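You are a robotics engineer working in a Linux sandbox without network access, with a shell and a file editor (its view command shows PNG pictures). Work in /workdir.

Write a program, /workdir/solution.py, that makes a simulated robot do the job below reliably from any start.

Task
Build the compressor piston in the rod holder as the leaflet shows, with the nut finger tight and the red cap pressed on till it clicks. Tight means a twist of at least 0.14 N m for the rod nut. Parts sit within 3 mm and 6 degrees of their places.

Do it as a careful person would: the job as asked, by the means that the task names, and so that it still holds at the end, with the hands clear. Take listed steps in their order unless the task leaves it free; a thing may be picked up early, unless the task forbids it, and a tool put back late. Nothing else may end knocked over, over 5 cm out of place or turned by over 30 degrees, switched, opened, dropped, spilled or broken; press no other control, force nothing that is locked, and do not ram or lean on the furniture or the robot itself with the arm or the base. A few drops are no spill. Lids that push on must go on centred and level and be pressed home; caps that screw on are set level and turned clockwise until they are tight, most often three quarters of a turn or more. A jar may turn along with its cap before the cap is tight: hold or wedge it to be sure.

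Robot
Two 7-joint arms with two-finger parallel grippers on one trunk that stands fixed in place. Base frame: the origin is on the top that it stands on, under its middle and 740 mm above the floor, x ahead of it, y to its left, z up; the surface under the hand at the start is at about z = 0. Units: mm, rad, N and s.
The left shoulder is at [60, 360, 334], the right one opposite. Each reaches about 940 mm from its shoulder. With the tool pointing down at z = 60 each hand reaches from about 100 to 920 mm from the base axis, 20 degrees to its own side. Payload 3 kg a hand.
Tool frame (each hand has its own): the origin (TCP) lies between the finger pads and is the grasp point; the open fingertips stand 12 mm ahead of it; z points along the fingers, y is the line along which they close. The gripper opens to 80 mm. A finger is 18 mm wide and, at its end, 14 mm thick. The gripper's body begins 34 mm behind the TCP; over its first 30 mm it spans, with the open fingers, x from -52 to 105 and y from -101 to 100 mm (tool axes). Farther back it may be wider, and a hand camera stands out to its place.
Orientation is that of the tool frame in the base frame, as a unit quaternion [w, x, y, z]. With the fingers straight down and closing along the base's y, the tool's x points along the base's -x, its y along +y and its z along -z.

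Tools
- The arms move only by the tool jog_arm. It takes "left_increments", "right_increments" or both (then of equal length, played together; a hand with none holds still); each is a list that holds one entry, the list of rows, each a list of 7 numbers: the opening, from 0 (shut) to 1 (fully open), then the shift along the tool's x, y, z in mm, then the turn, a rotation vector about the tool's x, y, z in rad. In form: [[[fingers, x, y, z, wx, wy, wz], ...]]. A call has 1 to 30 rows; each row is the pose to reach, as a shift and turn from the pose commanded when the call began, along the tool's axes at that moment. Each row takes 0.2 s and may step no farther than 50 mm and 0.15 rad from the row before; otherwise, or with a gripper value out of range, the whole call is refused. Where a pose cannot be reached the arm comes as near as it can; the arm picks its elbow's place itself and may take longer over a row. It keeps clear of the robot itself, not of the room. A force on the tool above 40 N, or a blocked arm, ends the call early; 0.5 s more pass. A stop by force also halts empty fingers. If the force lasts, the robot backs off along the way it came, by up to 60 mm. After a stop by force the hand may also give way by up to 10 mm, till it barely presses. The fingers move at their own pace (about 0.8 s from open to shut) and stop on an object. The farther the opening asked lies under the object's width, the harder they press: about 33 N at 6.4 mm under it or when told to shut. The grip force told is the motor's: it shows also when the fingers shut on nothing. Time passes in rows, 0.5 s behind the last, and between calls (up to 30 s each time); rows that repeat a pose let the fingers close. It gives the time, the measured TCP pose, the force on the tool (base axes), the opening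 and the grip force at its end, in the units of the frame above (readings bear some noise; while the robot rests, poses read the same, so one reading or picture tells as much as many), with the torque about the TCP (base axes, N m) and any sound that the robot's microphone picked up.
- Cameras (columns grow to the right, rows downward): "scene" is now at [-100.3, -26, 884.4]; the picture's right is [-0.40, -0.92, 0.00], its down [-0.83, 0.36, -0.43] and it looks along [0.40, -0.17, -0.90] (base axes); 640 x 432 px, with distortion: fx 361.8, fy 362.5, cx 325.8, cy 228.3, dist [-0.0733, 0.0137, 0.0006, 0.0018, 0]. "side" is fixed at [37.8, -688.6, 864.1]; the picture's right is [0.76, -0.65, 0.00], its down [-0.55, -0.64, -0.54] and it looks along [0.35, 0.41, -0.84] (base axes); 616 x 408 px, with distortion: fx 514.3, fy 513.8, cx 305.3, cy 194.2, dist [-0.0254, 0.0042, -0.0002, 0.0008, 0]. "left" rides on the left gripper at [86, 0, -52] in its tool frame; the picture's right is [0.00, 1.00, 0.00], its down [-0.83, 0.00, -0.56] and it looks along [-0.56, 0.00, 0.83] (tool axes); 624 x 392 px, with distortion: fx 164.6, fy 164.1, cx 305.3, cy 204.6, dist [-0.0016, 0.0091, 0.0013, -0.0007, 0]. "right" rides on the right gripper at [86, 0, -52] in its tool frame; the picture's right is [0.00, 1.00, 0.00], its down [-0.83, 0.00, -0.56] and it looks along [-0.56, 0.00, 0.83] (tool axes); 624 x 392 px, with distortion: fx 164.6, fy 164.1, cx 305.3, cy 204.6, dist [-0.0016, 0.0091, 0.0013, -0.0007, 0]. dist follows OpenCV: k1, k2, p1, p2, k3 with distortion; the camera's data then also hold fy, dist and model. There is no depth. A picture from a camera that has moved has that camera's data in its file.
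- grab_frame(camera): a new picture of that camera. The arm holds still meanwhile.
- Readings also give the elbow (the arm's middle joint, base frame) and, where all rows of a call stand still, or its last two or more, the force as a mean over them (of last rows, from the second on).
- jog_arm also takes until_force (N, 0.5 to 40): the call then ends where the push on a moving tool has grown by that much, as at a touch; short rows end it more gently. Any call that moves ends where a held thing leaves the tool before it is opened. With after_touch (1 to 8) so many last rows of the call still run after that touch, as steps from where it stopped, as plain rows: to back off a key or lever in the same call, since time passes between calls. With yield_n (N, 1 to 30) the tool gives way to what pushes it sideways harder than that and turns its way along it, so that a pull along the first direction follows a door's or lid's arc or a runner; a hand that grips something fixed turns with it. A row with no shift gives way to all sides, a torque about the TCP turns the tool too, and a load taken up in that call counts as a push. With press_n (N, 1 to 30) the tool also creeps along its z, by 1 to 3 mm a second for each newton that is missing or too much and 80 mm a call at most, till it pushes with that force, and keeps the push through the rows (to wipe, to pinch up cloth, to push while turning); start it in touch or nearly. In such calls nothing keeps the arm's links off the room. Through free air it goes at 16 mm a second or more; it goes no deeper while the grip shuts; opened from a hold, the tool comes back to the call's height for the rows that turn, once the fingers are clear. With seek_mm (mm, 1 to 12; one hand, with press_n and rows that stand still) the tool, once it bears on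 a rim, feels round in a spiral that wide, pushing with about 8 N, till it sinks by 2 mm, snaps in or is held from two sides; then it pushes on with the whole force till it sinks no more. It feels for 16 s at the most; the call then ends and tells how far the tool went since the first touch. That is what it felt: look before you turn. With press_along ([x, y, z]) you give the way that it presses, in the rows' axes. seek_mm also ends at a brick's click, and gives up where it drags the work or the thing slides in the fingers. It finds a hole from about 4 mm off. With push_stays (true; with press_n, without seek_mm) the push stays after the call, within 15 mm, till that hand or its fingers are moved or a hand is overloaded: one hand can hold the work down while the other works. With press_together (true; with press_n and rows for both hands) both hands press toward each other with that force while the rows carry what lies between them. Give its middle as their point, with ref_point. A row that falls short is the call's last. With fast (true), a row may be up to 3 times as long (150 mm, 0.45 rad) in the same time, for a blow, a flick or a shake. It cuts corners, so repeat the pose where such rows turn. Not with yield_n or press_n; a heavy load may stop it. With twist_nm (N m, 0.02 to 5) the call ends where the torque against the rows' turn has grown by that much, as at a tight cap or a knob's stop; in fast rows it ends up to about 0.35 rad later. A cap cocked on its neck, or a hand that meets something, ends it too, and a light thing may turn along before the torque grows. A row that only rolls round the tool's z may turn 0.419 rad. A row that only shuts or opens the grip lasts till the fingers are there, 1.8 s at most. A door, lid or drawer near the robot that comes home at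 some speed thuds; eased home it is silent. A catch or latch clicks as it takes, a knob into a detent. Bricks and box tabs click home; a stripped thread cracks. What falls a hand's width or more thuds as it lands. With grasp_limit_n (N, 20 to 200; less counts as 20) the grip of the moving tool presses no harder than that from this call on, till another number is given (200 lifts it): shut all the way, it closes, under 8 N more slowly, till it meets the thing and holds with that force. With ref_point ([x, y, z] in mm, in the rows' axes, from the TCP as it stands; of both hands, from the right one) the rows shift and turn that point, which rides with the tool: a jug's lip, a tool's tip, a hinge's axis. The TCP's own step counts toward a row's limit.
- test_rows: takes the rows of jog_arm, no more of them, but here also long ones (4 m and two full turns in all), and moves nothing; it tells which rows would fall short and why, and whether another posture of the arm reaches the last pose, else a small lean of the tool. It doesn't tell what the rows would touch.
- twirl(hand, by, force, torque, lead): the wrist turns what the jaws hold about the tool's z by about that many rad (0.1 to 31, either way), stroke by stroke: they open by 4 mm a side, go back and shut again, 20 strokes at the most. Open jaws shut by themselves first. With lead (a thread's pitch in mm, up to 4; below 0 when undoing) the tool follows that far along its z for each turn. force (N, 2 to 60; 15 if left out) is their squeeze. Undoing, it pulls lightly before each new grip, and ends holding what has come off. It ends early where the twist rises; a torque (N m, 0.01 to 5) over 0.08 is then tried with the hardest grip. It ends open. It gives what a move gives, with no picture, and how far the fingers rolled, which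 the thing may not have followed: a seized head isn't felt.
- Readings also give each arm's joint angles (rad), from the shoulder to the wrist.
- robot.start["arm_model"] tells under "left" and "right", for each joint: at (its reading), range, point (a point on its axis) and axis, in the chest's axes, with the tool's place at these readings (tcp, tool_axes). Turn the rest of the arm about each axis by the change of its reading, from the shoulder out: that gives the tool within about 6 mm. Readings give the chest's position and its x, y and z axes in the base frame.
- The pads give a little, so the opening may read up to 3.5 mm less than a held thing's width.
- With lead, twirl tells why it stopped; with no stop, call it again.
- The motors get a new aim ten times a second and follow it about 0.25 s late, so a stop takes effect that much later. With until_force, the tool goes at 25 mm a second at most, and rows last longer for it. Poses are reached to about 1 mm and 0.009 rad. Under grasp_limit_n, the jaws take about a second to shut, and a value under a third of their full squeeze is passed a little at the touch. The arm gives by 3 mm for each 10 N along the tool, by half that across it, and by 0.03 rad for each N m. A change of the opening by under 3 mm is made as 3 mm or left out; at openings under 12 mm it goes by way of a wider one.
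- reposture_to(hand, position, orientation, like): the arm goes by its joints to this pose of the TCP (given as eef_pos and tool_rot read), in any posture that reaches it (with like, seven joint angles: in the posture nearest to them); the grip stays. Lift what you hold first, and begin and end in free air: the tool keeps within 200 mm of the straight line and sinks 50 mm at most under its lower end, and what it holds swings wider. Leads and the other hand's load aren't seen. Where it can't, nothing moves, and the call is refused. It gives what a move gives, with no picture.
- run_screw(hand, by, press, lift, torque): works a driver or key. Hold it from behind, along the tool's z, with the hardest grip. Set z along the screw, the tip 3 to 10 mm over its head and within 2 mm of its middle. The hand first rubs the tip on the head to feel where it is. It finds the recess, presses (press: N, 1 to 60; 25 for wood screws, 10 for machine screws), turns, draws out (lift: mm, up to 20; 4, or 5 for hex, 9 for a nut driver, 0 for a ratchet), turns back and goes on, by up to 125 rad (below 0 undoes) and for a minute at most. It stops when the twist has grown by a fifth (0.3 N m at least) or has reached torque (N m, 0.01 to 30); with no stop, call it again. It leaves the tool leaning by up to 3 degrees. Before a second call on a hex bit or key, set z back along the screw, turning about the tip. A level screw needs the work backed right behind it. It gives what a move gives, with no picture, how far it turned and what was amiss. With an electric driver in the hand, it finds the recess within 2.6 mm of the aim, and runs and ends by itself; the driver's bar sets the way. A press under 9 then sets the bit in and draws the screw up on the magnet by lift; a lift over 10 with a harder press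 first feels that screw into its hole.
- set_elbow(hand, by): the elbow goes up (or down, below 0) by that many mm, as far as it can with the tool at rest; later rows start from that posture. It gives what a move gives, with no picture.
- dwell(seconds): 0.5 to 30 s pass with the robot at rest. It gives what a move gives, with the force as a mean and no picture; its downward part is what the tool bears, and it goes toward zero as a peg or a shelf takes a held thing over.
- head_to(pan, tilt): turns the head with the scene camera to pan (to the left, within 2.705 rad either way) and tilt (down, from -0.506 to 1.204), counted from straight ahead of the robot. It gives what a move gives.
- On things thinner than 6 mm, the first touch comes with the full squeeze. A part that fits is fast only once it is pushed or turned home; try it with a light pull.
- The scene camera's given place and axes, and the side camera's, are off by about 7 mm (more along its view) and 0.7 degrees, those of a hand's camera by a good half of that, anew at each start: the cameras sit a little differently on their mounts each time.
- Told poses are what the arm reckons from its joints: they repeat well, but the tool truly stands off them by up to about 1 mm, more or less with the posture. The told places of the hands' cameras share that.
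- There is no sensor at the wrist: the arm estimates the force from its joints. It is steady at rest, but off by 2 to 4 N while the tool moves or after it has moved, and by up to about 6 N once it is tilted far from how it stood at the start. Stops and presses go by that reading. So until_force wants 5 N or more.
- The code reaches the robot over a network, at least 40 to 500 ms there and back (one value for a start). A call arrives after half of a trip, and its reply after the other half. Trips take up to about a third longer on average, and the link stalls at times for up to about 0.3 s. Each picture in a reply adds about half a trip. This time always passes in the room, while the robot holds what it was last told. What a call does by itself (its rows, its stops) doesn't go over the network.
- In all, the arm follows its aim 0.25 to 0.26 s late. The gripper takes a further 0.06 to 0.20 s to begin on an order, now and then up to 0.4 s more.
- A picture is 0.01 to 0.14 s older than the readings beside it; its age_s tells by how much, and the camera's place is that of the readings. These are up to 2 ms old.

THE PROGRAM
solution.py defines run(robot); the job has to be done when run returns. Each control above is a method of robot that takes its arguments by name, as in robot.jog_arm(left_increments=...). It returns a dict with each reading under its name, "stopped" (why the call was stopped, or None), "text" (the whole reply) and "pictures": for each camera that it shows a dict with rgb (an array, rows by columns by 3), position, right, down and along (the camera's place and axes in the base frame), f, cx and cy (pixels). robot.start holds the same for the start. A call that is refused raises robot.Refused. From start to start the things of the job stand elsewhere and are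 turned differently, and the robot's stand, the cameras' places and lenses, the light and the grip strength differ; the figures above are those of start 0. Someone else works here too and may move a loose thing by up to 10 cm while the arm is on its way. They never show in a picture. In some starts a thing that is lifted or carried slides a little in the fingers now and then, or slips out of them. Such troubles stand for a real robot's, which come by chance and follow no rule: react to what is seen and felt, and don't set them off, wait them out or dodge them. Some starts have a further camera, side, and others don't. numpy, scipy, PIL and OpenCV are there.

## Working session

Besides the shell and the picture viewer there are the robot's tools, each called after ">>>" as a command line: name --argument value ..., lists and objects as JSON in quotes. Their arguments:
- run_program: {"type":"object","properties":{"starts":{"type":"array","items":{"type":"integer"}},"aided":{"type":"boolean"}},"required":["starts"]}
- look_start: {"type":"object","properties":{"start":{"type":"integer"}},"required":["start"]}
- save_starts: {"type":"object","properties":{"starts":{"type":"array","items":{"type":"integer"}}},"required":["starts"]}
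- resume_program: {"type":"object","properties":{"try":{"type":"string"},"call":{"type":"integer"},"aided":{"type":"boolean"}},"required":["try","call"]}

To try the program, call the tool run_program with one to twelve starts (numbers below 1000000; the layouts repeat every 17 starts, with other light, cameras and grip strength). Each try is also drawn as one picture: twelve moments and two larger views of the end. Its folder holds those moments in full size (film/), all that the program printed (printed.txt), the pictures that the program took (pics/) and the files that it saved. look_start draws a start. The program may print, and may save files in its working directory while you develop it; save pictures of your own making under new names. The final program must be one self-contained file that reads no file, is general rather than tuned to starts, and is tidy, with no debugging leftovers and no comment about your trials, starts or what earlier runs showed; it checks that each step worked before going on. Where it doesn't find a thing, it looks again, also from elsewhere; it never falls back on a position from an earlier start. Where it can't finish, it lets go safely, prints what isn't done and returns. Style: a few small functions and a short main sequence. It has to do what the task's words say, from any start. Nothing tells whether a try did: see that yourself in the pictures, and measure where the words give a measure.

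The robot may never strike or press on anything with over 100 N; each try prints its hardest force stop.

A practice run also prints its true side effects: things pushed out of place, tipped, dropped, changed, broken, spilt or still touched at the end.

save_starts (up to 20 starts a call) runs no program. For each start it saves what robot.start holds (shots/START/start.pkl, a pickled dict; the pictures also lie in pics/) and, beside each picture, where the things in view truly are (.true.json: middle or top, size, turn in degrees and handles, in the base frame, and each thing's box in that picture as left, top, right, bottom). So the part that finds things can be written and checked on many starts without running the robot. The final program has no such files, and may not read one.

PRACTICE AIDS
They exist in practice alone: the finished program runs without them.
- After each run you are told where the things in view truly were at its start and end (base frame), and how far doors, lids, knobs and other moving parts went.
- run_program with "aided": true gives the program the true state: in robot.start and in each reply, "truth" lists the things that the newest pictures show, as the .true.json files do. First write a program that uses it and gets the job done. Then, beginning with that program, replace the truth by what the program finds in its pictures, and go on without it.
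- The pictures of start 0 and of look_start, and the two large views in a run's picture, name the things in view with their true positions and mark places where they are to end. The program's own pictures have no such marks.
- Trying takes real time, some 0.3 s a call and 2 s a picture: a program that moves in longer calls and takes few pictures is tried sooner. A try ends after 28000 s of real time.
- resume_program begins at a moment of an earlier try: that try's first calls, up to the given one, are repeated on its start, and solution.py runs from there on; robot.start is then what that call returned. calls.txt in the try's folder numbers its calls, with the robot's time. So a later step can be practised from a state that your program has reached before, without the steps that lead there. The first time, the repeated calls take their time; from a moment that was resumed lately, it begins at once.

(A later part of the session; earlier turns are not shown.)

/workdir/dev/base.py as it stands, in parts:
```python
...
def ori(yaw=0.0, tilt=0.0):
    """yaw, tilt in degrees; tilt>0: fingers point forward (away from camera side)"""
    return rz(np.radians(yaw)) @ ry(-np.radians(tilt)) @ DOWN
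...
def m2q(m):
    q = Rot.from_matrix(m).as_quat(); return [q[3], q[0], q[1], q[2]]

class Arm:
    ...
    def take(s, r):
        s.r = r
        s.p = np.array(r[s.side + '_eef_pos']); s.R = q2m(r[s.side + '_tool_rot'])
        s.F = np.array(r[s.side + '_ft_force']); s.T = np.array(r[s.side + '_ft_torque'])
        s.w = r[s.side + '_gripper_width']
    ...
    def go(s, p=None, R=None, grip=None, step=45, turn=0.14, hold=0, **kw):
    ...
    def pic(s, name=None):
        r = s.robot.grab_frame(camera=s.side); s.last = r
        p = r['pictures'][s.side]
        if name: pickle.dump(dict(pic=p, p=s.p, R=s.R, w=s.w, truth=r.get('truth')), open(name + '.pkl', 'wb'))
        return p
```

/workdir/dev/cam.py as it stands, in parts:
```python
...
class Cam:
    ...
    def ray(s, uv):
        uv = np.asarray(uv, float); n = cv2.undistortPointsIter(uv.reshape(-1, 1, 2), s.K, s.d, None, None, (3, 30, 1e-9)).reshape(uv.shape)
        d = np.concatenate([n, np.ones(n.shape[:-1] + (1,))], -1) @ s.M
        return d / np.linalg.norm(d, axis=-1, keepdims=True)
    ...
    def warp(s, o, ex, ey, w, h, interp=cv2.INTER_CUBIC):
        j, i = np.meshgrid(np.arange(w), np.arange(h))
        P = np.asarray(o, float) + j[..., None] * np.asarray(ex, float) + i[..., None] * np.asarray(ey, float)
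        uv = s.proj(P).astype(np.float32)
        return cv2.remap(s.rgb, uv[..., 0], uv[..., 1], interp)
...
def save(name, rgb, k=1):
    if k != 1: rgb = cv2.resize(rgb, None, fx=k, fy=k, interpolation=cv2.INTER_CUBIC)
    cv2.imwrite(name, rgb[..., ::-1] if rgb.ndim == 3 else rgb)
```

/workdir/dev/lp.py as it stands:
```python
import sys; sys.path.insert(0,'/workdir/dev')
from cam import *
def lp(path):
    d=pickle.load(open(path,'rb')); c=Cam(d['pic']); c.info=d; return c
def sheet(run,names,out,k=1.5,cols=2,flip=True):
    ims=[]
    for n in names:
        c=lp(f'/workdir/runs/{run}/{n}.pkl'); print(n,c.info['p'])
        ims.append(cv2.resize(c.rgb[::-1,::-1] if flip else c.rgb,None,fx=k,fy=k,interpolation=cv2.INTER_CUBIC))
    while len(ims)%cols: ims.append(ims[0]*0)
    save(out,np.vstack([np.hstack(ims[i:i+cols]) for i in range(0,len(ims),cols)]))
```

View /workdir/v/a.png

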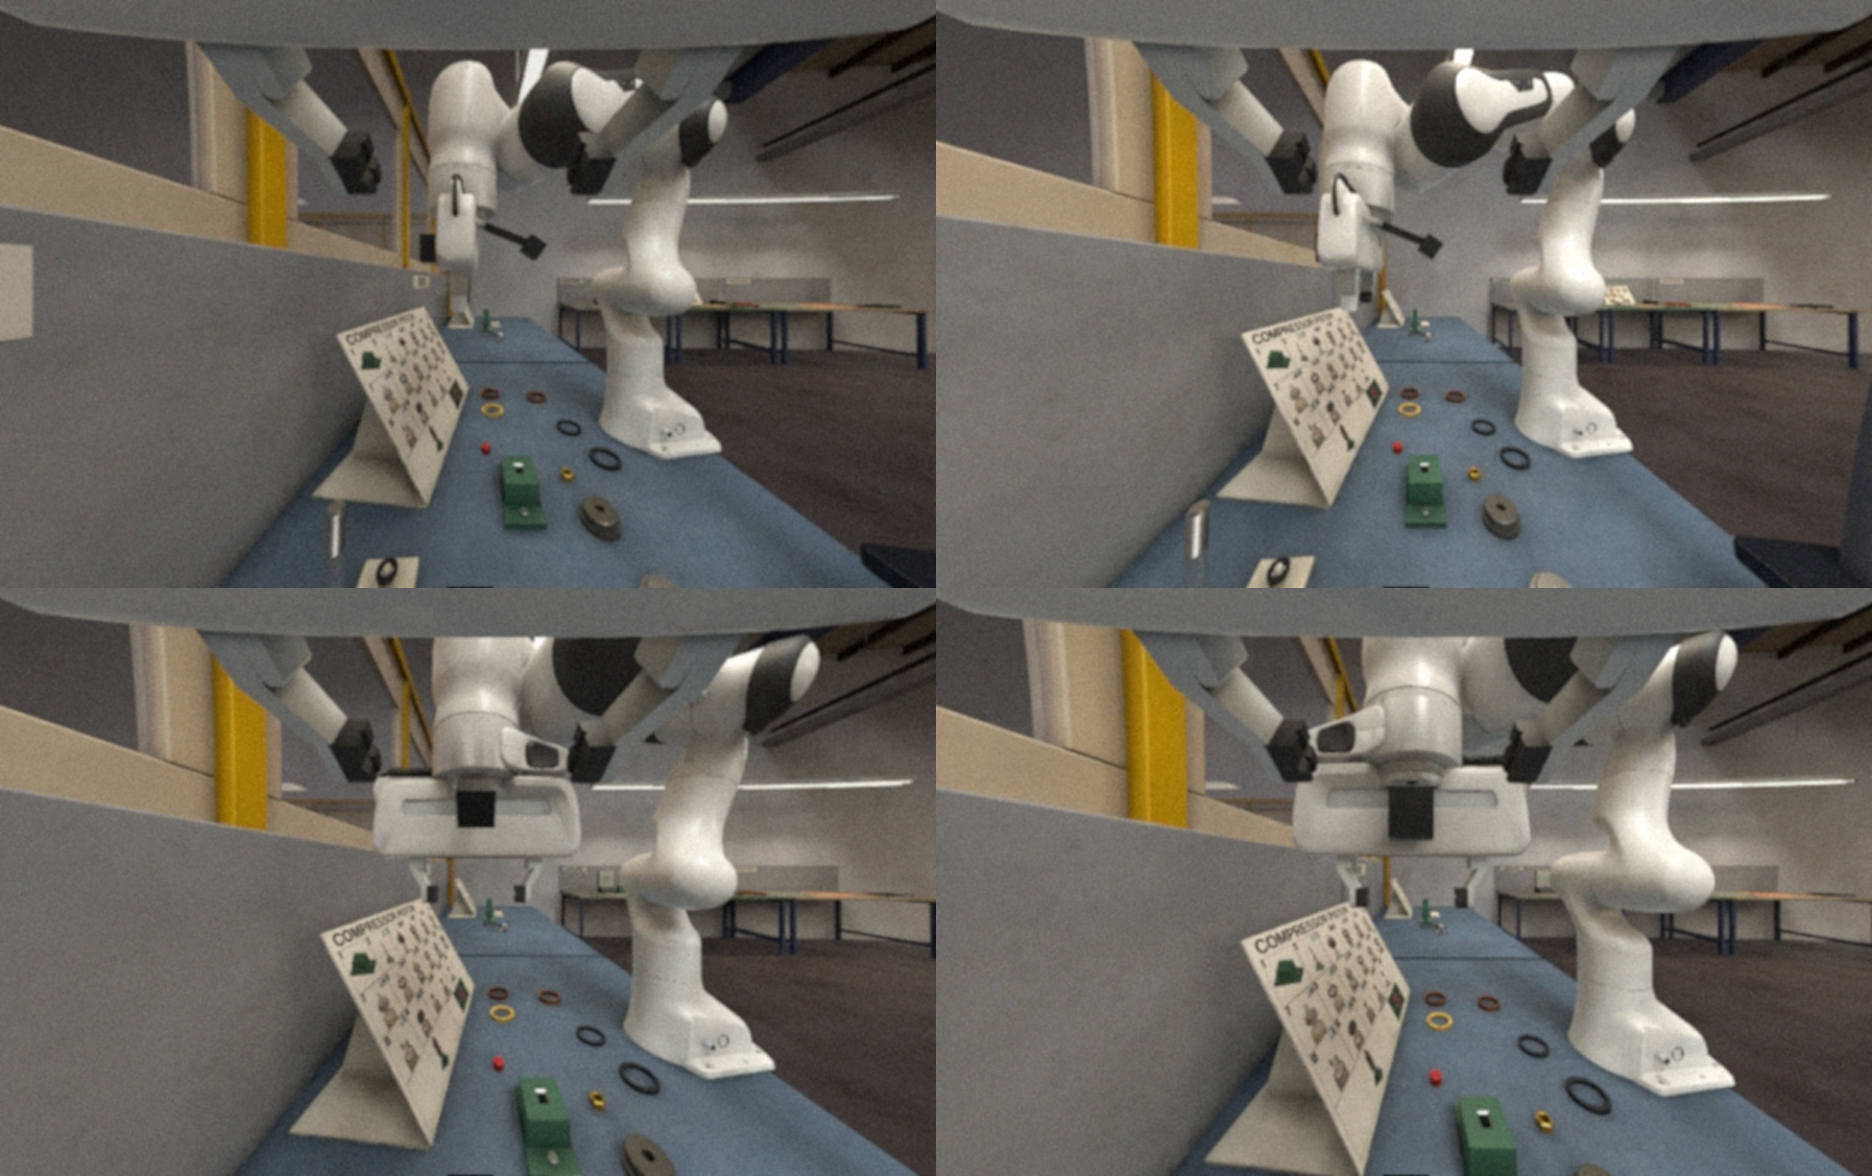

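```bash
cd /workdir && cat >> dev/lp.py <<'EOF'
def grid(c,o,ex,ey,xr,yr,s=0.25,step=10):
    """rectify plane o + a*ex + b*ey; a in xr (left to right), b in yr (top to bottom)"""
    ex=np.array(ex,float); ey=np.array(ey,float); sa=np.sign(xr[1]-xr[0])*s; sb=np.sign(yr[1]-yr[0])*s
    W=int(abs(xr[1]-xr[0])/s); H=int(abs(yr[1]-yr[0])/s)
    im=c.warp(np.array(o,float)+xr[0]*ex+yr[0]*ey,ex*sa,ey*sb,W,H).copy()
    ov=im.copy()
    for a in range(int(np.ceil(min(xr)/step))*step,int(max(xr))+1,step):
        x=int(round((a-xr[0])/sa)); cv2.line(ov,(x,0),(x,H),(255,255,0),1); cv2.putText(im,str(a),(x+1,10),0,0.33,(255,0,0),1)
    for b in range(int(np.ceil(min(yr)/step))*step,int(max(yr))+1,step):
        y=int(round((b-yr[0])/sb)); cv2.line(ov,(0,y),(W,y),(255,255,0),1); cv2.putText(im,str(b),(0,y-1),0,0.33,(255,0,0),1)
    return cv2.addWeighted(im,0.8,ov,0.2,0)
def hcat(ims):
    H=max(i.shape[0] for i in ims); return np.hstack([np.pad(i,((0,H-i.shape[0]),(0,4),(0,0))) for i in ims])
def vcat(ims):
    W=max(i.shape[1] for i in ims); return np.vstack([np.pad(i,((0,4),(0,W-i.shape[1]),(0,0))) for i in ims])
EOF
python3 - <<'EOF'
import sys; sys.path.insert(0,'dev')
from lp import *
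c=lp('runs/004_start0/hand0.pkl')
a=grid(c,[450,-100,330],[-1,0,0],[0,0,1],(-80,150),(260,-20),0.4,20)
c=lp('runs/004_start0/hand4.pkl')
b=grid(c,[450,-100,330],[-1,0,0],[0,0,1],(-120,120),(260,-20),0.4,20)
c=lp('runs/003_start0/rod0.pkl'); d=grid(c,[528,51,0],[0,-1,0],[0,0,1],(-25,25),(200,0),0.25,10)
c=lp('runs/003_start0/rod1.pkl'); e=grid(c,[528,51,0],[0,-1,0],[0,0,1],(-25,25),(200,0),0.25,10)
c=lp('runs/003_start0/rod2.pkl'); f=grid(c,[528,51,0],[0,-1,0],[0,0,1],(-25,25),(200,0),0.25,10)
save('v/a.png',hcat([a,b,d,e,f]))
# holder by triangulation
def tri(obs):
    A=np.zeros((3,3)); b=np.zeros(3)
    for c,uv in obs:
        d=c.ray(np.array(uv,float)); M=np.eye(3)-np.outer(d,d); A+=M; b+=M@c.c
    return np.linalg.solve(A,b)
cs=[lp(f'runs/003_start0/holder{i}.pkl') for i in range(3)]
f=lambda x,y,i:[623.5-(x-(936 if i==1 else 0)+0.5)/1.5, 391.5-(y-(588 if i==2 else 0)+0.5)/1.5]
for name,pts in dict(tl=[(414,268),(1308,313),(413,752)],tr=[(537,268),(1511,313),(538,753)],bl=[(394,378),(1234,578),(398,830)],br=[(555,379),(1578,579),(554,831)],base_l=[(363,403),(1216,543),(362,889)],base_r=[(587,403),(1607,546),(590,890)],ptl=[(454,300),(1368,374),(452,774)],pbr=[(498,332),(1452,447),(497,798)]).items():
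    print(name,tri([(cs[i],f(*p,i)) for i,p in enumerate(pts)]).round(1))
EOF
```

```text
tl [ 386.4 -151.8   45.3]
tr [ 387.3 -212.5   43.9]
bl [ 335.  -152.5   46. ]
br [ 334.7 -211.3   45.4]
base_l [ 331.3 -127.     9.1]
base_r [ 330.8 -236.9    8.9]
ptl [ 368.7 -171.7   45.3]
pbr [ 353.3 -191.2   44.9]
```

View /workdir/v/a.png

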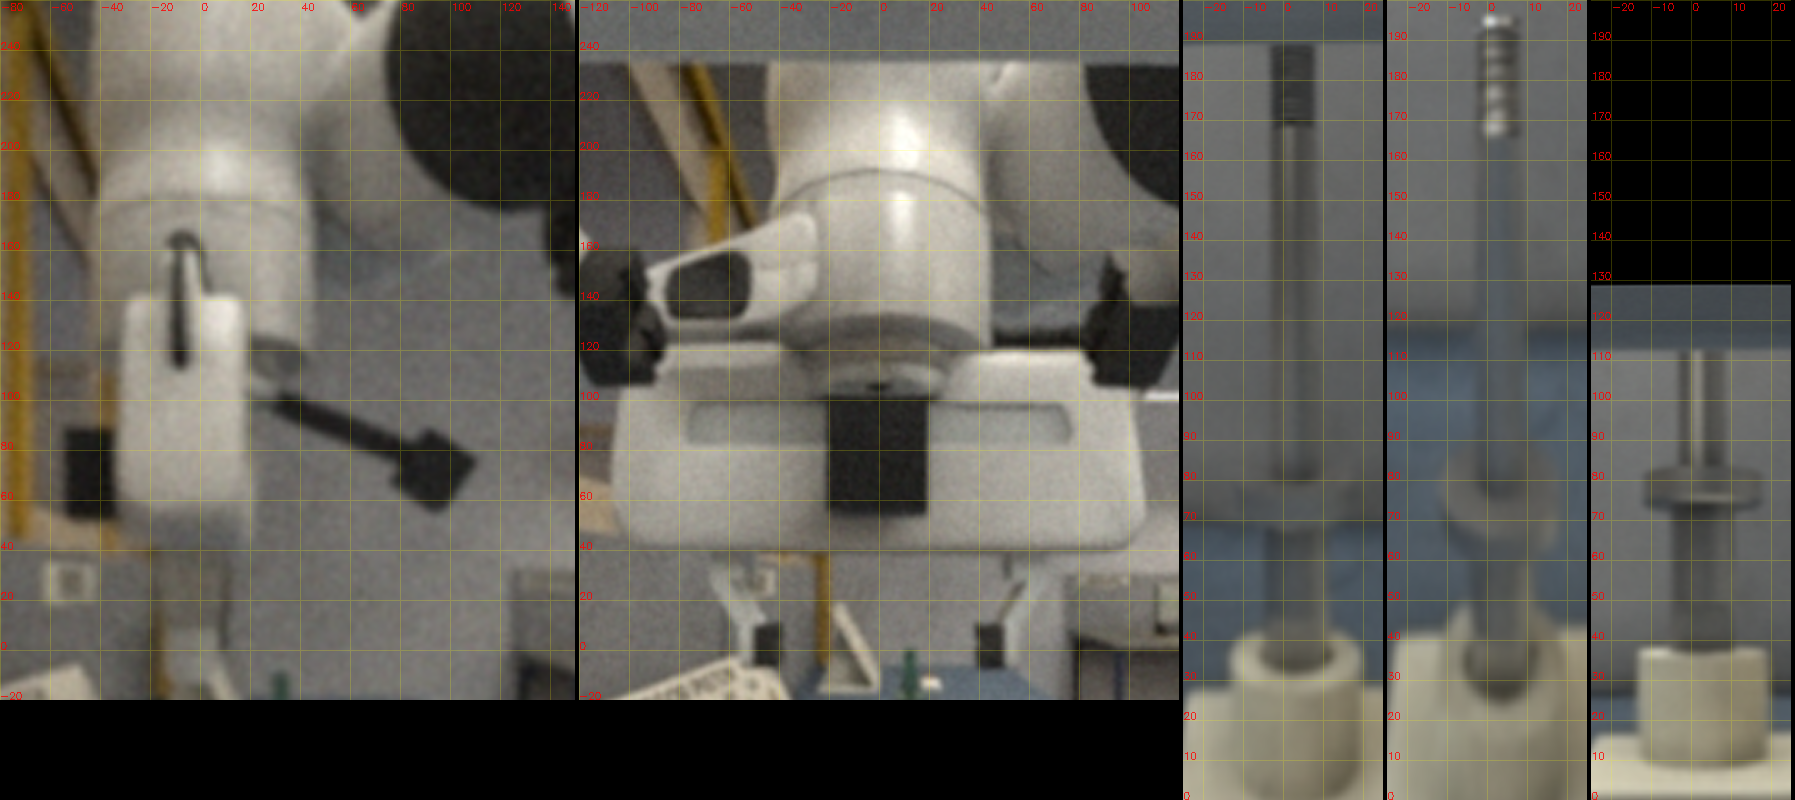

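```bash
cd /workdir && cat > dev/kin.py <<'EOF'
SHOULDER = {'left': np.array([60., 360, 334]), 'right': np.array([60., -360, 334])}
SIGN = {'left': np.array([-1., 1, -1, 1, -1, 1, -1]), 'right': np.ones(7)}
LO = np.array([-2.862, -1.727, -2.862, 0.105, -2.862, -0.575, -3.647]); HI = np.array([2.862, 1.727, 2.862, 3.036, 2.862, 3.124, 2.076])
OFFSETS = np.array([[0, 0, 0], [0, 0, 0], [0, 0, 316], [82.5, 0, 0], [-82.5, 0, 384], [0, 0, 0], [-88, 0, 207.]])
def turn(axis, a):
    a = np.asarray(a, float); R = np.zeros(a.shape + (3, 3)); i, j = (axis + 1) % 3, (axis + 2) % 3
    R[..., axis, axis] = 1; R[..., i, i] = R[..., j, j] = np.cos(a); R[..., j, i] = np.sin(a); R[..., i, j] = -np.sin(a)
    return R
def frames(side, q):
    q = np.asarray(q, float) * SIGN[side]; R = np.broadcast_to(np.eye(3), q.shape[:-1] + (3, 3)); p = SHOULDER[side]; out = []
    for k in range(7):
        p = p + R @ OFFSETS[k]; R = R @ turn(1 if k % 2 else 2, q[..., k]); out.append((p, R))
    return out
def postures(side, p, R, n=72):
    q7 = np.linspace(LO[6], HI[6], n) * SIGN[side][6]
    R6 = R @ turn(2, -q7); u = p - R6 @ OFFSETS[6] - SHOULDER[side]
    a, b = OFFSETS[2] + OFFSETS[3], OFFSETS[4]
    with np.errstate(invalid='ignore'):
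        q4 = np.arccos(((u * u).sum(1) - a @ a - b @ b) / 2 / np.hypot(a[0], a[2]) / np.hypot(b[0], b[2])) + np.arctan2(a[0], a[2]) - np.arctan2(b[0], b[2])
        v = turn(1, -q4) @ a + b; w = np.einsum('nji,nj->ni', R6, u); out = []
        for s in (1, -1):
            q6 = np.arctan2(-w[:, 0], w[:, 2]) + s * np.arccos(v[:, 2] / np.hypot(w[:, 0], w[:, 2]))
            q6 = (q6 + 2) % (2 * np.pi) - 2
            R5 = R6 @ turn(1, -q6); w5 = np.einsum('nji,nj->ni', R5, u) / v[:, :1]
            q5 = np.arctan2(-w5[:, 1], w5[:, 0]); R3 = R5 @ turn(2, -q5) @ turn(1, -q4)
            for t in (1, -1):
                out.append(np.stack([np.arctan2(t * R3[:, 1, 2], t * R3[:, 0, 2]), t * np.arccos(R3[:, 2, 2]), np.arctan2(t * R3[:, 2, 1], -t * R3[:, 2, 0]), q4, q5, q6, q7], 1))
    q = np.concatenate(out) * SIGN[side]
    return q[((q > LO) & (q < HI)).all(1)]
EOF
python3 - <<'EOF'
import pickle, numpy as np, json
exec(open('dev/base.py').read()); exec(open('dev/kin.py').read())
np.set_printoptions(precision=2,suppress=True,linewidth=150)
for side in ('left','right'):
    p=np.array([400,100,100.]); R=ori(30,-40); q=postures(side,p,R); P,RR=frames(side,q)[-1]; print(len(q),abs(P-p).max(),abs(RR-R).max())
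print(frames('right',[-0.984, -0.442, 1.447, 2.831, 2.114, 0.199, -1.524])[-1][0], frames('left',[1.426, -0.613, -0.86, 2.531, 0.684, 0.574, -1.538])[-1][0])
for side,p in (('left',(125,466,15)),('left',(176,441,15)),('right',(213,-360,15)),('right',(250,-138,15)),('right',(360,-182,100)),('left',(370,230,100))):
  for tilt in (0,-41):
    out=[]
    for yaw in range(-180,180,30):
        q=postures(side,np.array(p,float),ori(yaw,tilt))
        m=np.minimum(q-LO,HI-q).min(1) if len(q) else np.array([0])
        out.append(m.max())
    print(side,p,tilt,np.array(out))
EOF
```

```text
41 3.126388037344441e-13 6.661338147750939e-16
25 3.979039320256561e-13 4.440892098500626e-16
[ 419.7  -329.96  149.41] [449.94  59.4  399.43]
left (125, 466, 15) 0 [0.06 0.06 0.06 0.06 0.06 0.05 0.06 0.06 0.05 0.06 0.06 0.06]
left (125, 466, 15) -41 [0.2  0.09 0.04 0.09 0.21 0.2  0.06 0.13 0.16 0.12 0.07 0.22]
left (176, 441, 15) 0 [0.1  0.1  0.1  0.1  0.09 0.1  0.1  0.09 0.1  0.1  0.1  0.1 ]
left (176, 441, 15) -41 [0.11 0.02 0.07 0.19 0.23 0.07 0.16 0.2  0.19 0.12 0.17 0.24]
right (213, -360, 15) 0 [0.13 0.13 0.13 0.13 0.13 0.13 0.12 0.13 0.13 0.12 0.13 0.13]
right (213, -360, 15) -41 [0.01 0.09 0.23 0.19 0.12 0.2  0.23 0.21 0.11 0.19 0.23 0.09]
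right (250, -138, 15) 0 [0.35 0.35 0.35 0.35 0.35 0.35 0.35 0.35 0.35 0.35 0.35 0.35]
right (250, -138, 15) -41 [0.37 0.13 0.   0.31 0.28 0.37 0.53 0.6  0.6  0.55 0.43 0.26]
right (360, -182, 100) 0 [0.28 0.27 0.28 0.28 0.27 0.28 0.28 0.28 0.28 0.28 0.28 0.28]
right (360, -182, 100) -41 [0.28 0.14 0.27 0.27 0.37 0.58 0.69 0.72 0.7  0.57 0.38 0.25]
left (370, 230, 100) 0 [0.23 0.24 0.24 0.24 0.24 0.24 0.24 0.24 0.24 0.24 0.24 0.24]
left (370, 230, 100) -41 [0.2  0.38 0.29 0.51 0.63 0.69 0.66 0.58 0.4  0.2  0.3  0.12]
```

```bash
cd /workdir && python3 - <<'EOF'
import sys; sys.path.insert(0,'dev')
from lp import *
r='runs/003_start0/'
def g(n,x,y,z,h=32,s=0.125): return grid(lp(r+n+'.pkl'),[x,y,z],[0,-1,0],[1,0,0],(-h,h),(h,-h),s,5)
a=hcat([g('ringc1',222,-49,13),g('bandc1',369,19,17),g('top1',336,160,10)])
b=hcat([g('holder1',361,-182,45,36,0.14),g('bottom0',250,-140,20),g('holder2',269,-217,12,16,0.0625)])
c=hcat([g('scraper0',389,-437,8),g('rider0',390,-528,12),g('nut0',213,-362,8)])
save('v/a.png',vcat([a,b,c]))
EOF
```

```text
(no output)
```

View /workdir/v/a.png

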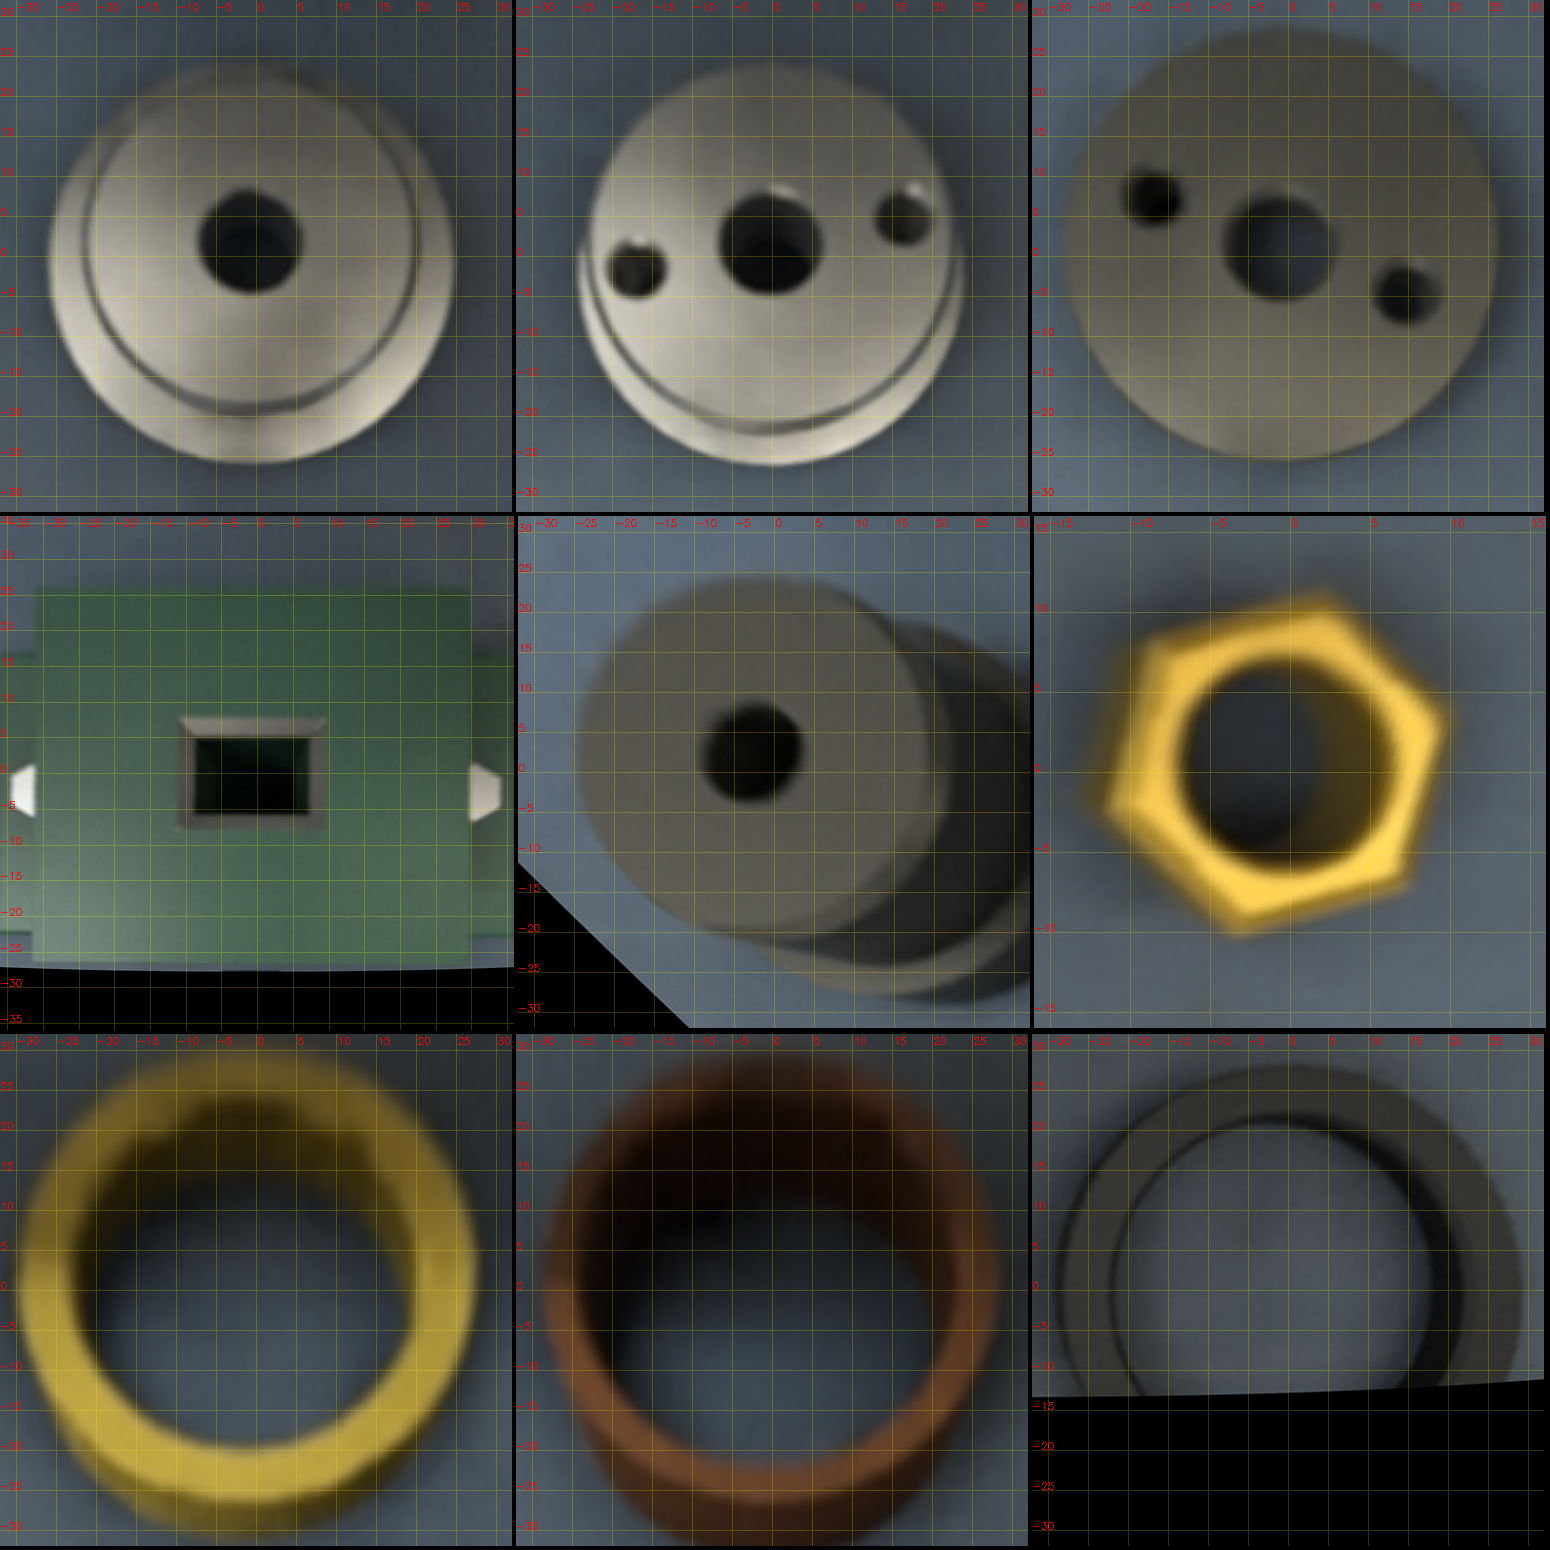

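```bash
cd /workdir && cat >> dev/kin.py <<'EOF'

# frame, x, y, z, radius
BALLS = np.array([
    (0, 0, 0, -290, 80), (0, 0, 0, -200, 65), (0, 0, -20, -130, 60), (0, 0, -60, -60, 58), (0, 0, -65, 0, 62),
    (1, 0, 65, 0, 62), (1, 0, 55, 70, 58), (1, 0, 0, 140, 60),
    (2, 0, 0, -100, 60), (2, 40, 35, -45, 58), (2, 82.5, 55, 0, 58),
    (3, 0, -55, 0, 58), (3, -45, -35, 50, 58), (3, -82.5, 0, 110, 60),
    (4, 0, 0, -220, 60), (4, 0, 45, -160, 45), (4, 0, 80, -110, 36), (4, 0, 85, -60, 36), (4, 0, 75, 0, 54),
    (5, 0, 0, 0, 54), (5, -45, 0, 0, 50), (5, -88, 0, -35, 48), (5, -88, 0, 25, 47),
    (6, 0, 0, -140, 46), (6, -42, -42, -140, 30), (6, 0, 0, -105, 34), (6, -40, 0, -66, 21), (6, 92, 0, -64, 21), (6, 60, 0, -86, 10)]
    + [(6, 0, y, z, r) for y in (-82, -55, -27, 0, 27, 55, 82) for z, r in ((-56, 24), (-95, 26))]
    + [(6, 0, y, z, 12) for y in (-49, 49) for z in (0, -20)], float)
def balls(side, q):
    f = frames(side, q)
    return np.stack([f[int(b[0])][0] + f[int(b[0])][1] @ b[1:4] for b in BALLS], -2)
def gaps(a, ra, b, rb):
    return (np.linalg.norm(a[..., :, None, :] - b[..., None, :, :], axis=-1) - ra[:, None] - rb).min((-1, -2))
def robot_gap(side, q, other_q):
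    B = balls(side, q); r = BALLS[:, 4]; far, near = BALLS[:, 0] >= 5, BALLS[:, 0] <= 1
    far[18] = True
    other = 'left' if side == 'right' else 'right'
    mast = np.linspace([10, 0, 0], [-100, 0, 885], 14)
    return np.min([gaps(B[..., far, :], r[far], B[..., near, :], r[near]), gaps(B[..., 4:, :], r[4:], balls(other, other_q), r) - 20,
                   gaps(B[..., 4:, :], r[4:], mast, np.full(14, 60.))], 0)
def margin(q): return np.minimum(q - LO, HI - q).min(-1)
EOF
cat > dev/log.py <<'EOF'
class Log:
    def __init__(s, robot): s.robot = robot; s.start = robot.start; s.Refused = robot.Refused; s.n = 0; s.f = open('log.txt', 'w')
    def __getattr__(s, name):
        def call(**kw):
            s.n += 1
            side = kw.get('hand') or ('left' if 'left_increments' in kw else 'right')
            extra = {k: (np.round(v, 2).tolist() if isinstance(v, (list, float)) else v) for k, v in kw.items() if 'incr' not in k and k not in ('position', 'orientation', 'hand')}
            try: r = getattr(s.robot, name)(**kw)
            except s.Refused as e:
                s.n -= 1
                print('REFUSED', name, side, extra, e, file=s.f, flush=True); raise
            if 'time' in r:
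                known = ('time', 'left_', 'right_', 'chest', 'head', 'left joints', 'right joints')
                rest = [l for l in r['text'].split('\n') if not l.startswith(known)]
                print(s.n, name, side[0], 't', r['time'], 'p', r[side + '_eef_pos'], 'w', r[side + '_gripper_width'], r[side + '_grip_force'], 'F', r[side + '_ft_force'], 'T', r[side + '_ft_torque'],
                      'q', np.round(r[side + '_joint angles'], 2).tolist(), extra or '', ' | '.join(rest), file=s.f, flush=True)
            else: print(s.n, name, extra, r['text'], file=s.f, flush=True)
            return r
        return call
EOF
cat > dev/e2.py <<'EOF'
def best(a, p, Rs, other_q, near=0.05):
    out = []
    for R in Rs:
        q = postures(a.side, np.array(p, float), R)
        if len(q):
            B = balls(a.side, q)
            wall = np.minimum(700 - (B[..., 0] + BALLS[:, 4]).max(-1), (B[..., 8:23, 2] - BALLS[8:23, 4]).min(-1) - 60)
            sc = np.minimum(margin(q), 0.35) + np.minimum(np.minimum(robot_gap(a.side, q, other_q), wall), 60) / 150 - near * np.abs(q - a.r[a.side + '_joint angles']).sum(1)
            k = sc.argmax(); out.append((sc[k], q[k], R))
    return max(out, key=lambda o: o[0])[1:]
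def posture(a, p, Rs):
    other = a.r[('left' if a.side == 'right' else 'right') + '_joint angles']
    q, R = best(a, p, Rs, other)
    try: r = a.robot.reposture_to(hand=a.side, position=list(map(float, p)), orientation=list(map(float, m2q(R))), like=q.tolist())
    except a.robot.Refused as e:
        print(e); return a.go(p, R)
    a.take(r); a.cp, a.cR = np.array(p, float), R
def settle(a, p, R=None, n=2):
    R = a.cR if R is None else R
    a.go(p, R, hold=2)
    for i in range(n):
        print('  err', (a.p - p).round(2), Rot.from_matrix(a.R @ R.T).as_rotvec().round(4))
        a.go(a.cp + p - a.p, R @ a.R.T @ a.cR, hold=1)
    print('  err', (a.p - p).round(2), Rot.from_matrix(a.R @ R.T).as_rotvec().round(4))
def truth(a, *names):
    for t in a.last.get('truth') or []:
        if t['name'] in names: print('   ', t['name'], t['centre'], t['yaw'], t['tilt'])
def run(robot):
    robot = Log(robot)
    L, A = Arm(robot, 'left'), Arm(robot, 'right')
    L.go([450, 400, 350], ori(0, 0)); A.take(L.r)
    posture(A, [528, 51, 280], [ori(2, 0)])
    A.go(grip=0.5)
    settle(A, np.array([528, 51, 185.]))
    A.go(grip=0, hold=4); A.pic('rodgrip')
    A.go([528, 51, 250], step=15); A.pic('rodup'); truth(A, 'piston rod')
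    A.go([360, -180, 330], ori(0, 0))
    L.take(A.r); posture(L, [360, -90, 200], [ori(-90, 56)]); L.pic('rodside'); L.go([420, -70, 200], ori(-130, 56)); L.pic('rodside2')
    L.go([400, 50, 250]); posture(L, [450, 400, 350], [ori(0, 0)])
    settle(A, np.array([360, -180, 228.])); A.pic('rodover'); truth(A, 'piston rod')
    A.go([360, -180, 175], step=5, until_force=8); A.pic('rodin'); truth(A, 'piston rod')
    if A.p[2] > 200:
        A.go(hold=3, press_n=10, seek_mm=4); A.cp, A.cR = A.p.copy(), A.R.copy()
        A.go(A.cp - [0, 0, 45], step=5, until_force=8)
    A.go(grip=0.5, hold=3); A.go([360, -180, 280]); A.pic('roddone'); truth(A, 'piston rod')
EOF
cat dev/base.py dev/kin.py dev/log.py dev/e2.py > solution.py
```

```text
(no output)
```

>>> run_program --starts '[0]' --aided true

```text
start 0: the program ran to its end; ended at 37 s after 26 calls; force stops 0; side effects: none; picture: runs/005_start0/film.png
truly, at the start (base frame, mm): piston rod middle [528.0, 51.0, 103.0], turned -88.0 degrees; bottom plate middle [250.0, -138.0, 10.0], turned -68.0 degrees; rider band middle [255.0, -507.0, 6.0], turned -111.0 degrees; ring carrier middle [222.0, -47.0, 7.0], turned -96.0 degrees; scraper ring middle [389.0, -435.0, 4.0], turned -71.0 degrees; ring carrier middle [178.0, 35.0, 7.0], turned -78.0 degrees; sealing ring middle [179.0, -260.0, 4.0], turned -81.0 degrees; ring carrier middle [282.0, 39.0, 7.0], turned -114.0 degrees; sealing ring middle [213.0, -360.0, 4.0], turned -95.0 degrees; band carrier middle [369.0, 21.0, 9.0], turned -79.0 degrees; rider band middle [390.0, -526.0, 6.0], turned -98.0 degrees; dowel pin middle [529.0, 1.0, 21.0], turned -88.0 degrees; dowel pin middle [531.0, -29.0, 21.0], turned -88.0 degrees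; top plate middle [336.0, 162.0, 5.0], turned -111.0 degrees; rod washer middle [532.0, -61.0, 20.0], turned -88.0 degrees; rod nut middle [269.0, -215.0, 6.0], turned -104.0 degrees
truly, at the end (base frame, mm): piston rod middle [528.0, 51.0, 103.0], turned -88.0 degrees; bottom plate middle [250.0, -138.0, 10.0], turned -68.0 degrees; rider band middle [255.0, -507.0, 6.0], turned -111.0 degrees; ring carrier middle [222.0, -47.0, 7.0], turned -96.0 degrees; scraper ring middle [389.0, -435.0, 4.0], turned -71.0 degrees; ring carrier middle [178.0, 35.0, 7.0], turned -78.0 degrees; sealing ring middle [179.0, -260.0, 4.0], turned -81.0 degrees; ring carrier middle [282.0, 39.0, 7.0], turned -114.0 degrees; sealing ring middle [213.0, -360.0, 4.0], turned -95.0 degrees; band carrier middle [369.0, 21.0, 9.0], turned -79.0 degrees; rider band middle [390.0, -526.0, 6.0], turned -98.0 degrees; top plate middle [336.0, 162.0, 5.0], turned -111.0 degrees; rod washer middle [532.0, -61.0, 20.0], turned -88.0 degrees; rod nut middle [269.0, -215.0, 6.0], turned -104.0 degrees; thread cap middle [411.0, -281.0, 7.0], turned -85.0 degrees; leaflet middle [577.0, -375.0, 133.0], turned -97.0 degrees
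  err [-0.4 -0.3  0. ] [-0.0039 -0.0041 -0.0009]
  err [ 0.2  0.9 -0.1] [ 0.0019  0.006  -0.0009]
  err [-0.1 -0.6  0. ] [-0.0039 -0.0041 -0.0029]
stopped: stopped in row 5 (right hand): the held thing left the tool; the commanded pose is now the measured one
    piston rod [528.0, 51.0, 103.0] -88.0 0
  err [ 0.  -0.1 -0.1] [ 0.002 -0.002  0.002]
  err [ 0.  -0.1 -0.1] [ 0.002 -0.002  0.002]
  err [ 0.1 -0.1 -0.2] [-0.006  0.002  0.002]
    piston rod [528.0, 51.0, 103.0] -88.0 0
    piston rod [528.0, 51.0, 103.0] -88.0 0
    piston rod [528.0, 51.0, 103.0] -88.0 0
```

```bash
cd /workdir; d=$(ls -d runs/* | tail -1); cat $d/log.txt
```

```text
1 jog_arm l t 2.9 p [451.0, 399.3, 349.7] w 80.0 0.0 F [0.6, 2.3, 2.5] T [-0.4, -0.02, -0.1] q [0.29, -0.52, -0.35, 2.51, -0.19, 1.13, 0.06]  
2 reposture_to r t 5.2 p [528.2, 51.3, 279.9] w 80.0 0.0 F [0.3, 0.6, 0.2] T [-0.11, -0.12, 0.04] q [0.63, 0.27, 0.1, 1.85, -0.04, 1.02, 0.71] {'like': [0.63, 0.27, 0.1, 1.85, -0.03, 1.02, 0.71]} 
3 jog_arm r t 6.5 p [528.2, 51.2, 279.9] w 40.0 0.0 F [0.3, 0.4, 0.2] T [-0.07, -0.13, 0.04] q [0.63, 0.27, 0.1, 1.85, -0.04, 1.02, 0.71]  
4 jog_arm r t 8.1 p [527.6, 50.7, 185.0] w 40.0 0.1 F [1.0, 2.7, -0.2] T [-0.23, 0.16, 0.07] q [0.63, 0.4, 0.1, 1.93, -0.06, 0.82, 0.73]  
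5 jog_arm r t 9.1 p [528.2, 51.9, 184.9] w 40.0 0.0 F [0.9, 2.6, 0.2] T [-0.27, 0.18, 0.09] q [0.63, 0.4, 0.1, 1.92, -0.05, 0.83, 0.72]  
6 jog_arm r t 10.0 p [527.9, 50.4, 185.0] w 40.0 0.1 F [0.4, 2.8, 0.0] T [-0.25, 0.11, 0.15] q [0.63, 0.39, 0.1, 1.93, -0.06, 0.82, 0.72]  
7 jog_arm r t 12.0 p [527.9, 50.4, 185.0] w 11.5 33.3 F [0.4, 2.9, -0.1] T [-0.23, 0.08, 0.14] q [0.63, 0.39, 0.1, 1.93, -0.06, 0.82, 0.72]  
8 grab_frame {'camera': 'right'} taken
9 jog_arm r t 13.4 p [528.6, 50.5, 239.0] w 0.0 25.8 F [-0.1, 1.6, -0.7] T [-0.08, -0.18, 0.04] q [0.62, 0.32, 0.1, 1.89, -0.04, 0.93, 0.72]  stopped in row 5 (right hand): the held thing left the tool; the commanded pose is now the measured one
10 grab_frame {'camera': 'right'} taken
11 jog_arm r t 15.6 p [359.8, -180.2, 330.0] w 0.0 25.7 F [0.4, 2.5, 0.2] T [-0.14, 0.15, -0.02] q [0.52, -0.63, 0.02, 2.67, 0.01, 1.09, 0.53]  
12 reposture_to l t 20.5 p [360.0, -89.3, 200.0] w 80.0 0.0 F [-0.9, 2.1, 1.5] T [-0.22, 0.01, -0.01] q [1.27, 0.1, -0.36, 2.44, 1.99, 0.61, -2.44] {'like': [1.32, 0.11, -0.41, 2.44, 1.99, 0.62, -2.44]} 
13 grab_frame {'camera': 'left'} taken
14 jog_arm l t 22.2 p [420.1, -69.7, 200.0] w 80.0 0.0 F [-2.6, 0.9, 1.7] T [-0.36, -0.4, 0.12] q [1.03, 0.36, -0.45, 2.1, 1.22, 1.3, -2.41]  
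15 grab_frame {'camera': 'left'} taken
16 jog_arm l t 23.5 p [399.7, 49.8, 249.4] w 80.0 0.1 F [-0.3, 0.2, 0.6] T [-0.12, -0.12, -0.04] q [0.94, 0.05, -0.53, 2.36, 0.99, 1.33, -2.42]  
17 reposture_to l t 27.7 p [449.6, 400.2, 349.9] w 80.0 0.0 F [-0.4, -0.9, 1.0] T [0.04, 0.04, -0.06] q [0.42, -0.56, -0.47, 2.51, -0.27, 1.15, 0.12] {'like': [0.46, -0.57, -0.5, 2.51, -0.29, 1.16, 0.14]} 
18 jog_arm r t 29.2 p [360.0, -180.1, 227.9] w 0.0 25.8 F [1.5, 0.7, -0.7] T [-0.19, 0.08, 0.09] q [0.53, -0.45, 0.01, 2.83, 0.0, 0.76, 0.53]  
19 jog_arm r t 30.2 p [360.0, -180.1, 227.9] w 0.0 26.0 F [1.5, 0.7, -0.7] T [-0.2, 0.09, 0.09] q [0.53, -0.45, 0.01, 2.83, 0.0, 0.76, 0.53]  
20 jog_arm r t 31.2 p [360.1, -180.1, 227.8] w 0.0 26.2 F [1.1, 1.1, -0.7] T [-0.19, 0.0, 0.04] q [0.53, -0.45, 0.01, 2.82, 0.0, 0.77, 0.54]  
21 grab_frame {'camera': 'right'} taken
22 jog_arm r t 34.0 p [360.6, -179.8, 175.0] w 0.0 25.4 F [0.8, 1.6, -1.2] T [-0.12, 0.17, 0.09] q [0.52, -0.3, 0.02, 2.87, 0.0, 0.58, 0.54] {'until_force': 8} 
23 grab_frame {'camera': 'right'} taken
24 jog_arm r t 35.9 p [360.6, -179.9, 175.0] w 40.0 0.2 F [0.2, 1.8, -1.7] T [-0.17, 0.1, 0.11] q [0.52, -0.3, 0.02, 2.87, 0.0, 0.58, 0.55]  
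25 jog_arm r t 37.1 p [359.7, -180.0, 279.7] w 40.0 0.0 F [1.1, 1.0, -0.6] T [-0.11, 0.11, 0.09] q [0.52, -0.56, 0.02, 2.76, 0.01, 0.95, 0.54]  
26 grab_frame {'camera': 'right'} taken
```

```bash
cd /workdir && python3 - <<'EOF'
import sys; sys.path.insert(0,'dev')
from lp import *
sheet('005_start0',['rodgrip','rodup'],'v/a.png')
EOF
```

```text
rodgrip [527.9  50.4 185. ]
rodup [528.6  50.5 239. ]
```

View /workdir/v/a.png

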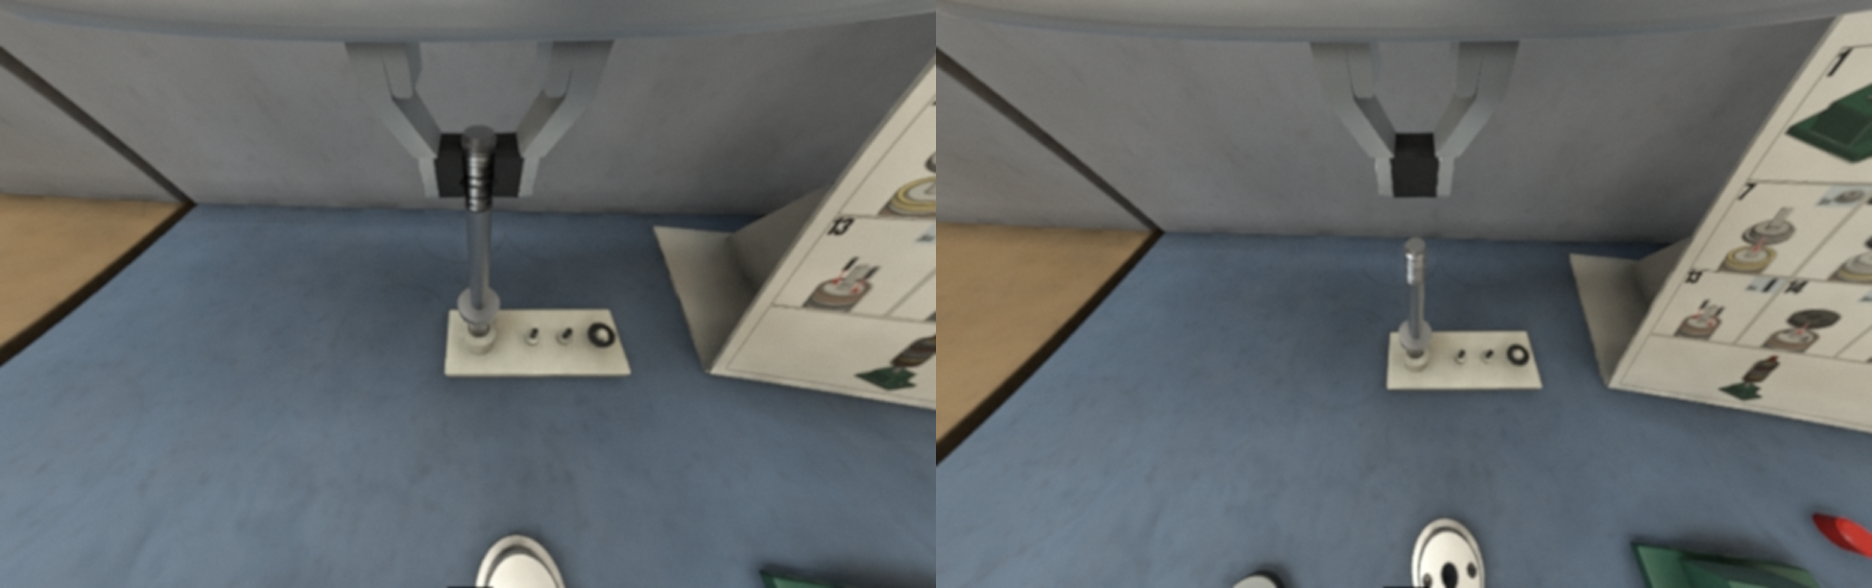

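```bash
cd /workdir && python3 - <<'EOF'
s=open('dev/e2.py').read()
open('dev/e2lib.py','w').write(s[:s.index('def run(')])
EOF
cat > dev/e2.py <<'EOF'
def run(robot):
    robot = Log(robot)
    L, A = Arm(robot, 'left'), Arm(robot, 'right')
    A.grip = 0
    for k in range(8):
        A.go(A.cp + [0, 0, 4], hold=2)
        if k % 2: A.pic(f'lift{k}'); truth(A, 'piston rod')
    A.go([528, 51, 185]); A.go(grip=0.5, hold=2)
    A.go([528, 51, 166], hold=1)
    A.go(grip=0)
    for k in range(5):
        A.go(A.cp + [0, 0, 8], hold=2)
        if k % 2: A.pic(f'liftb{k}'); truth(A, 'piston rod')
EOF
cat dev/base.py dev/kin.py dev/log.py dev/e2lib.py dev/e2.py > solution.py
```

```text
(no output)
```

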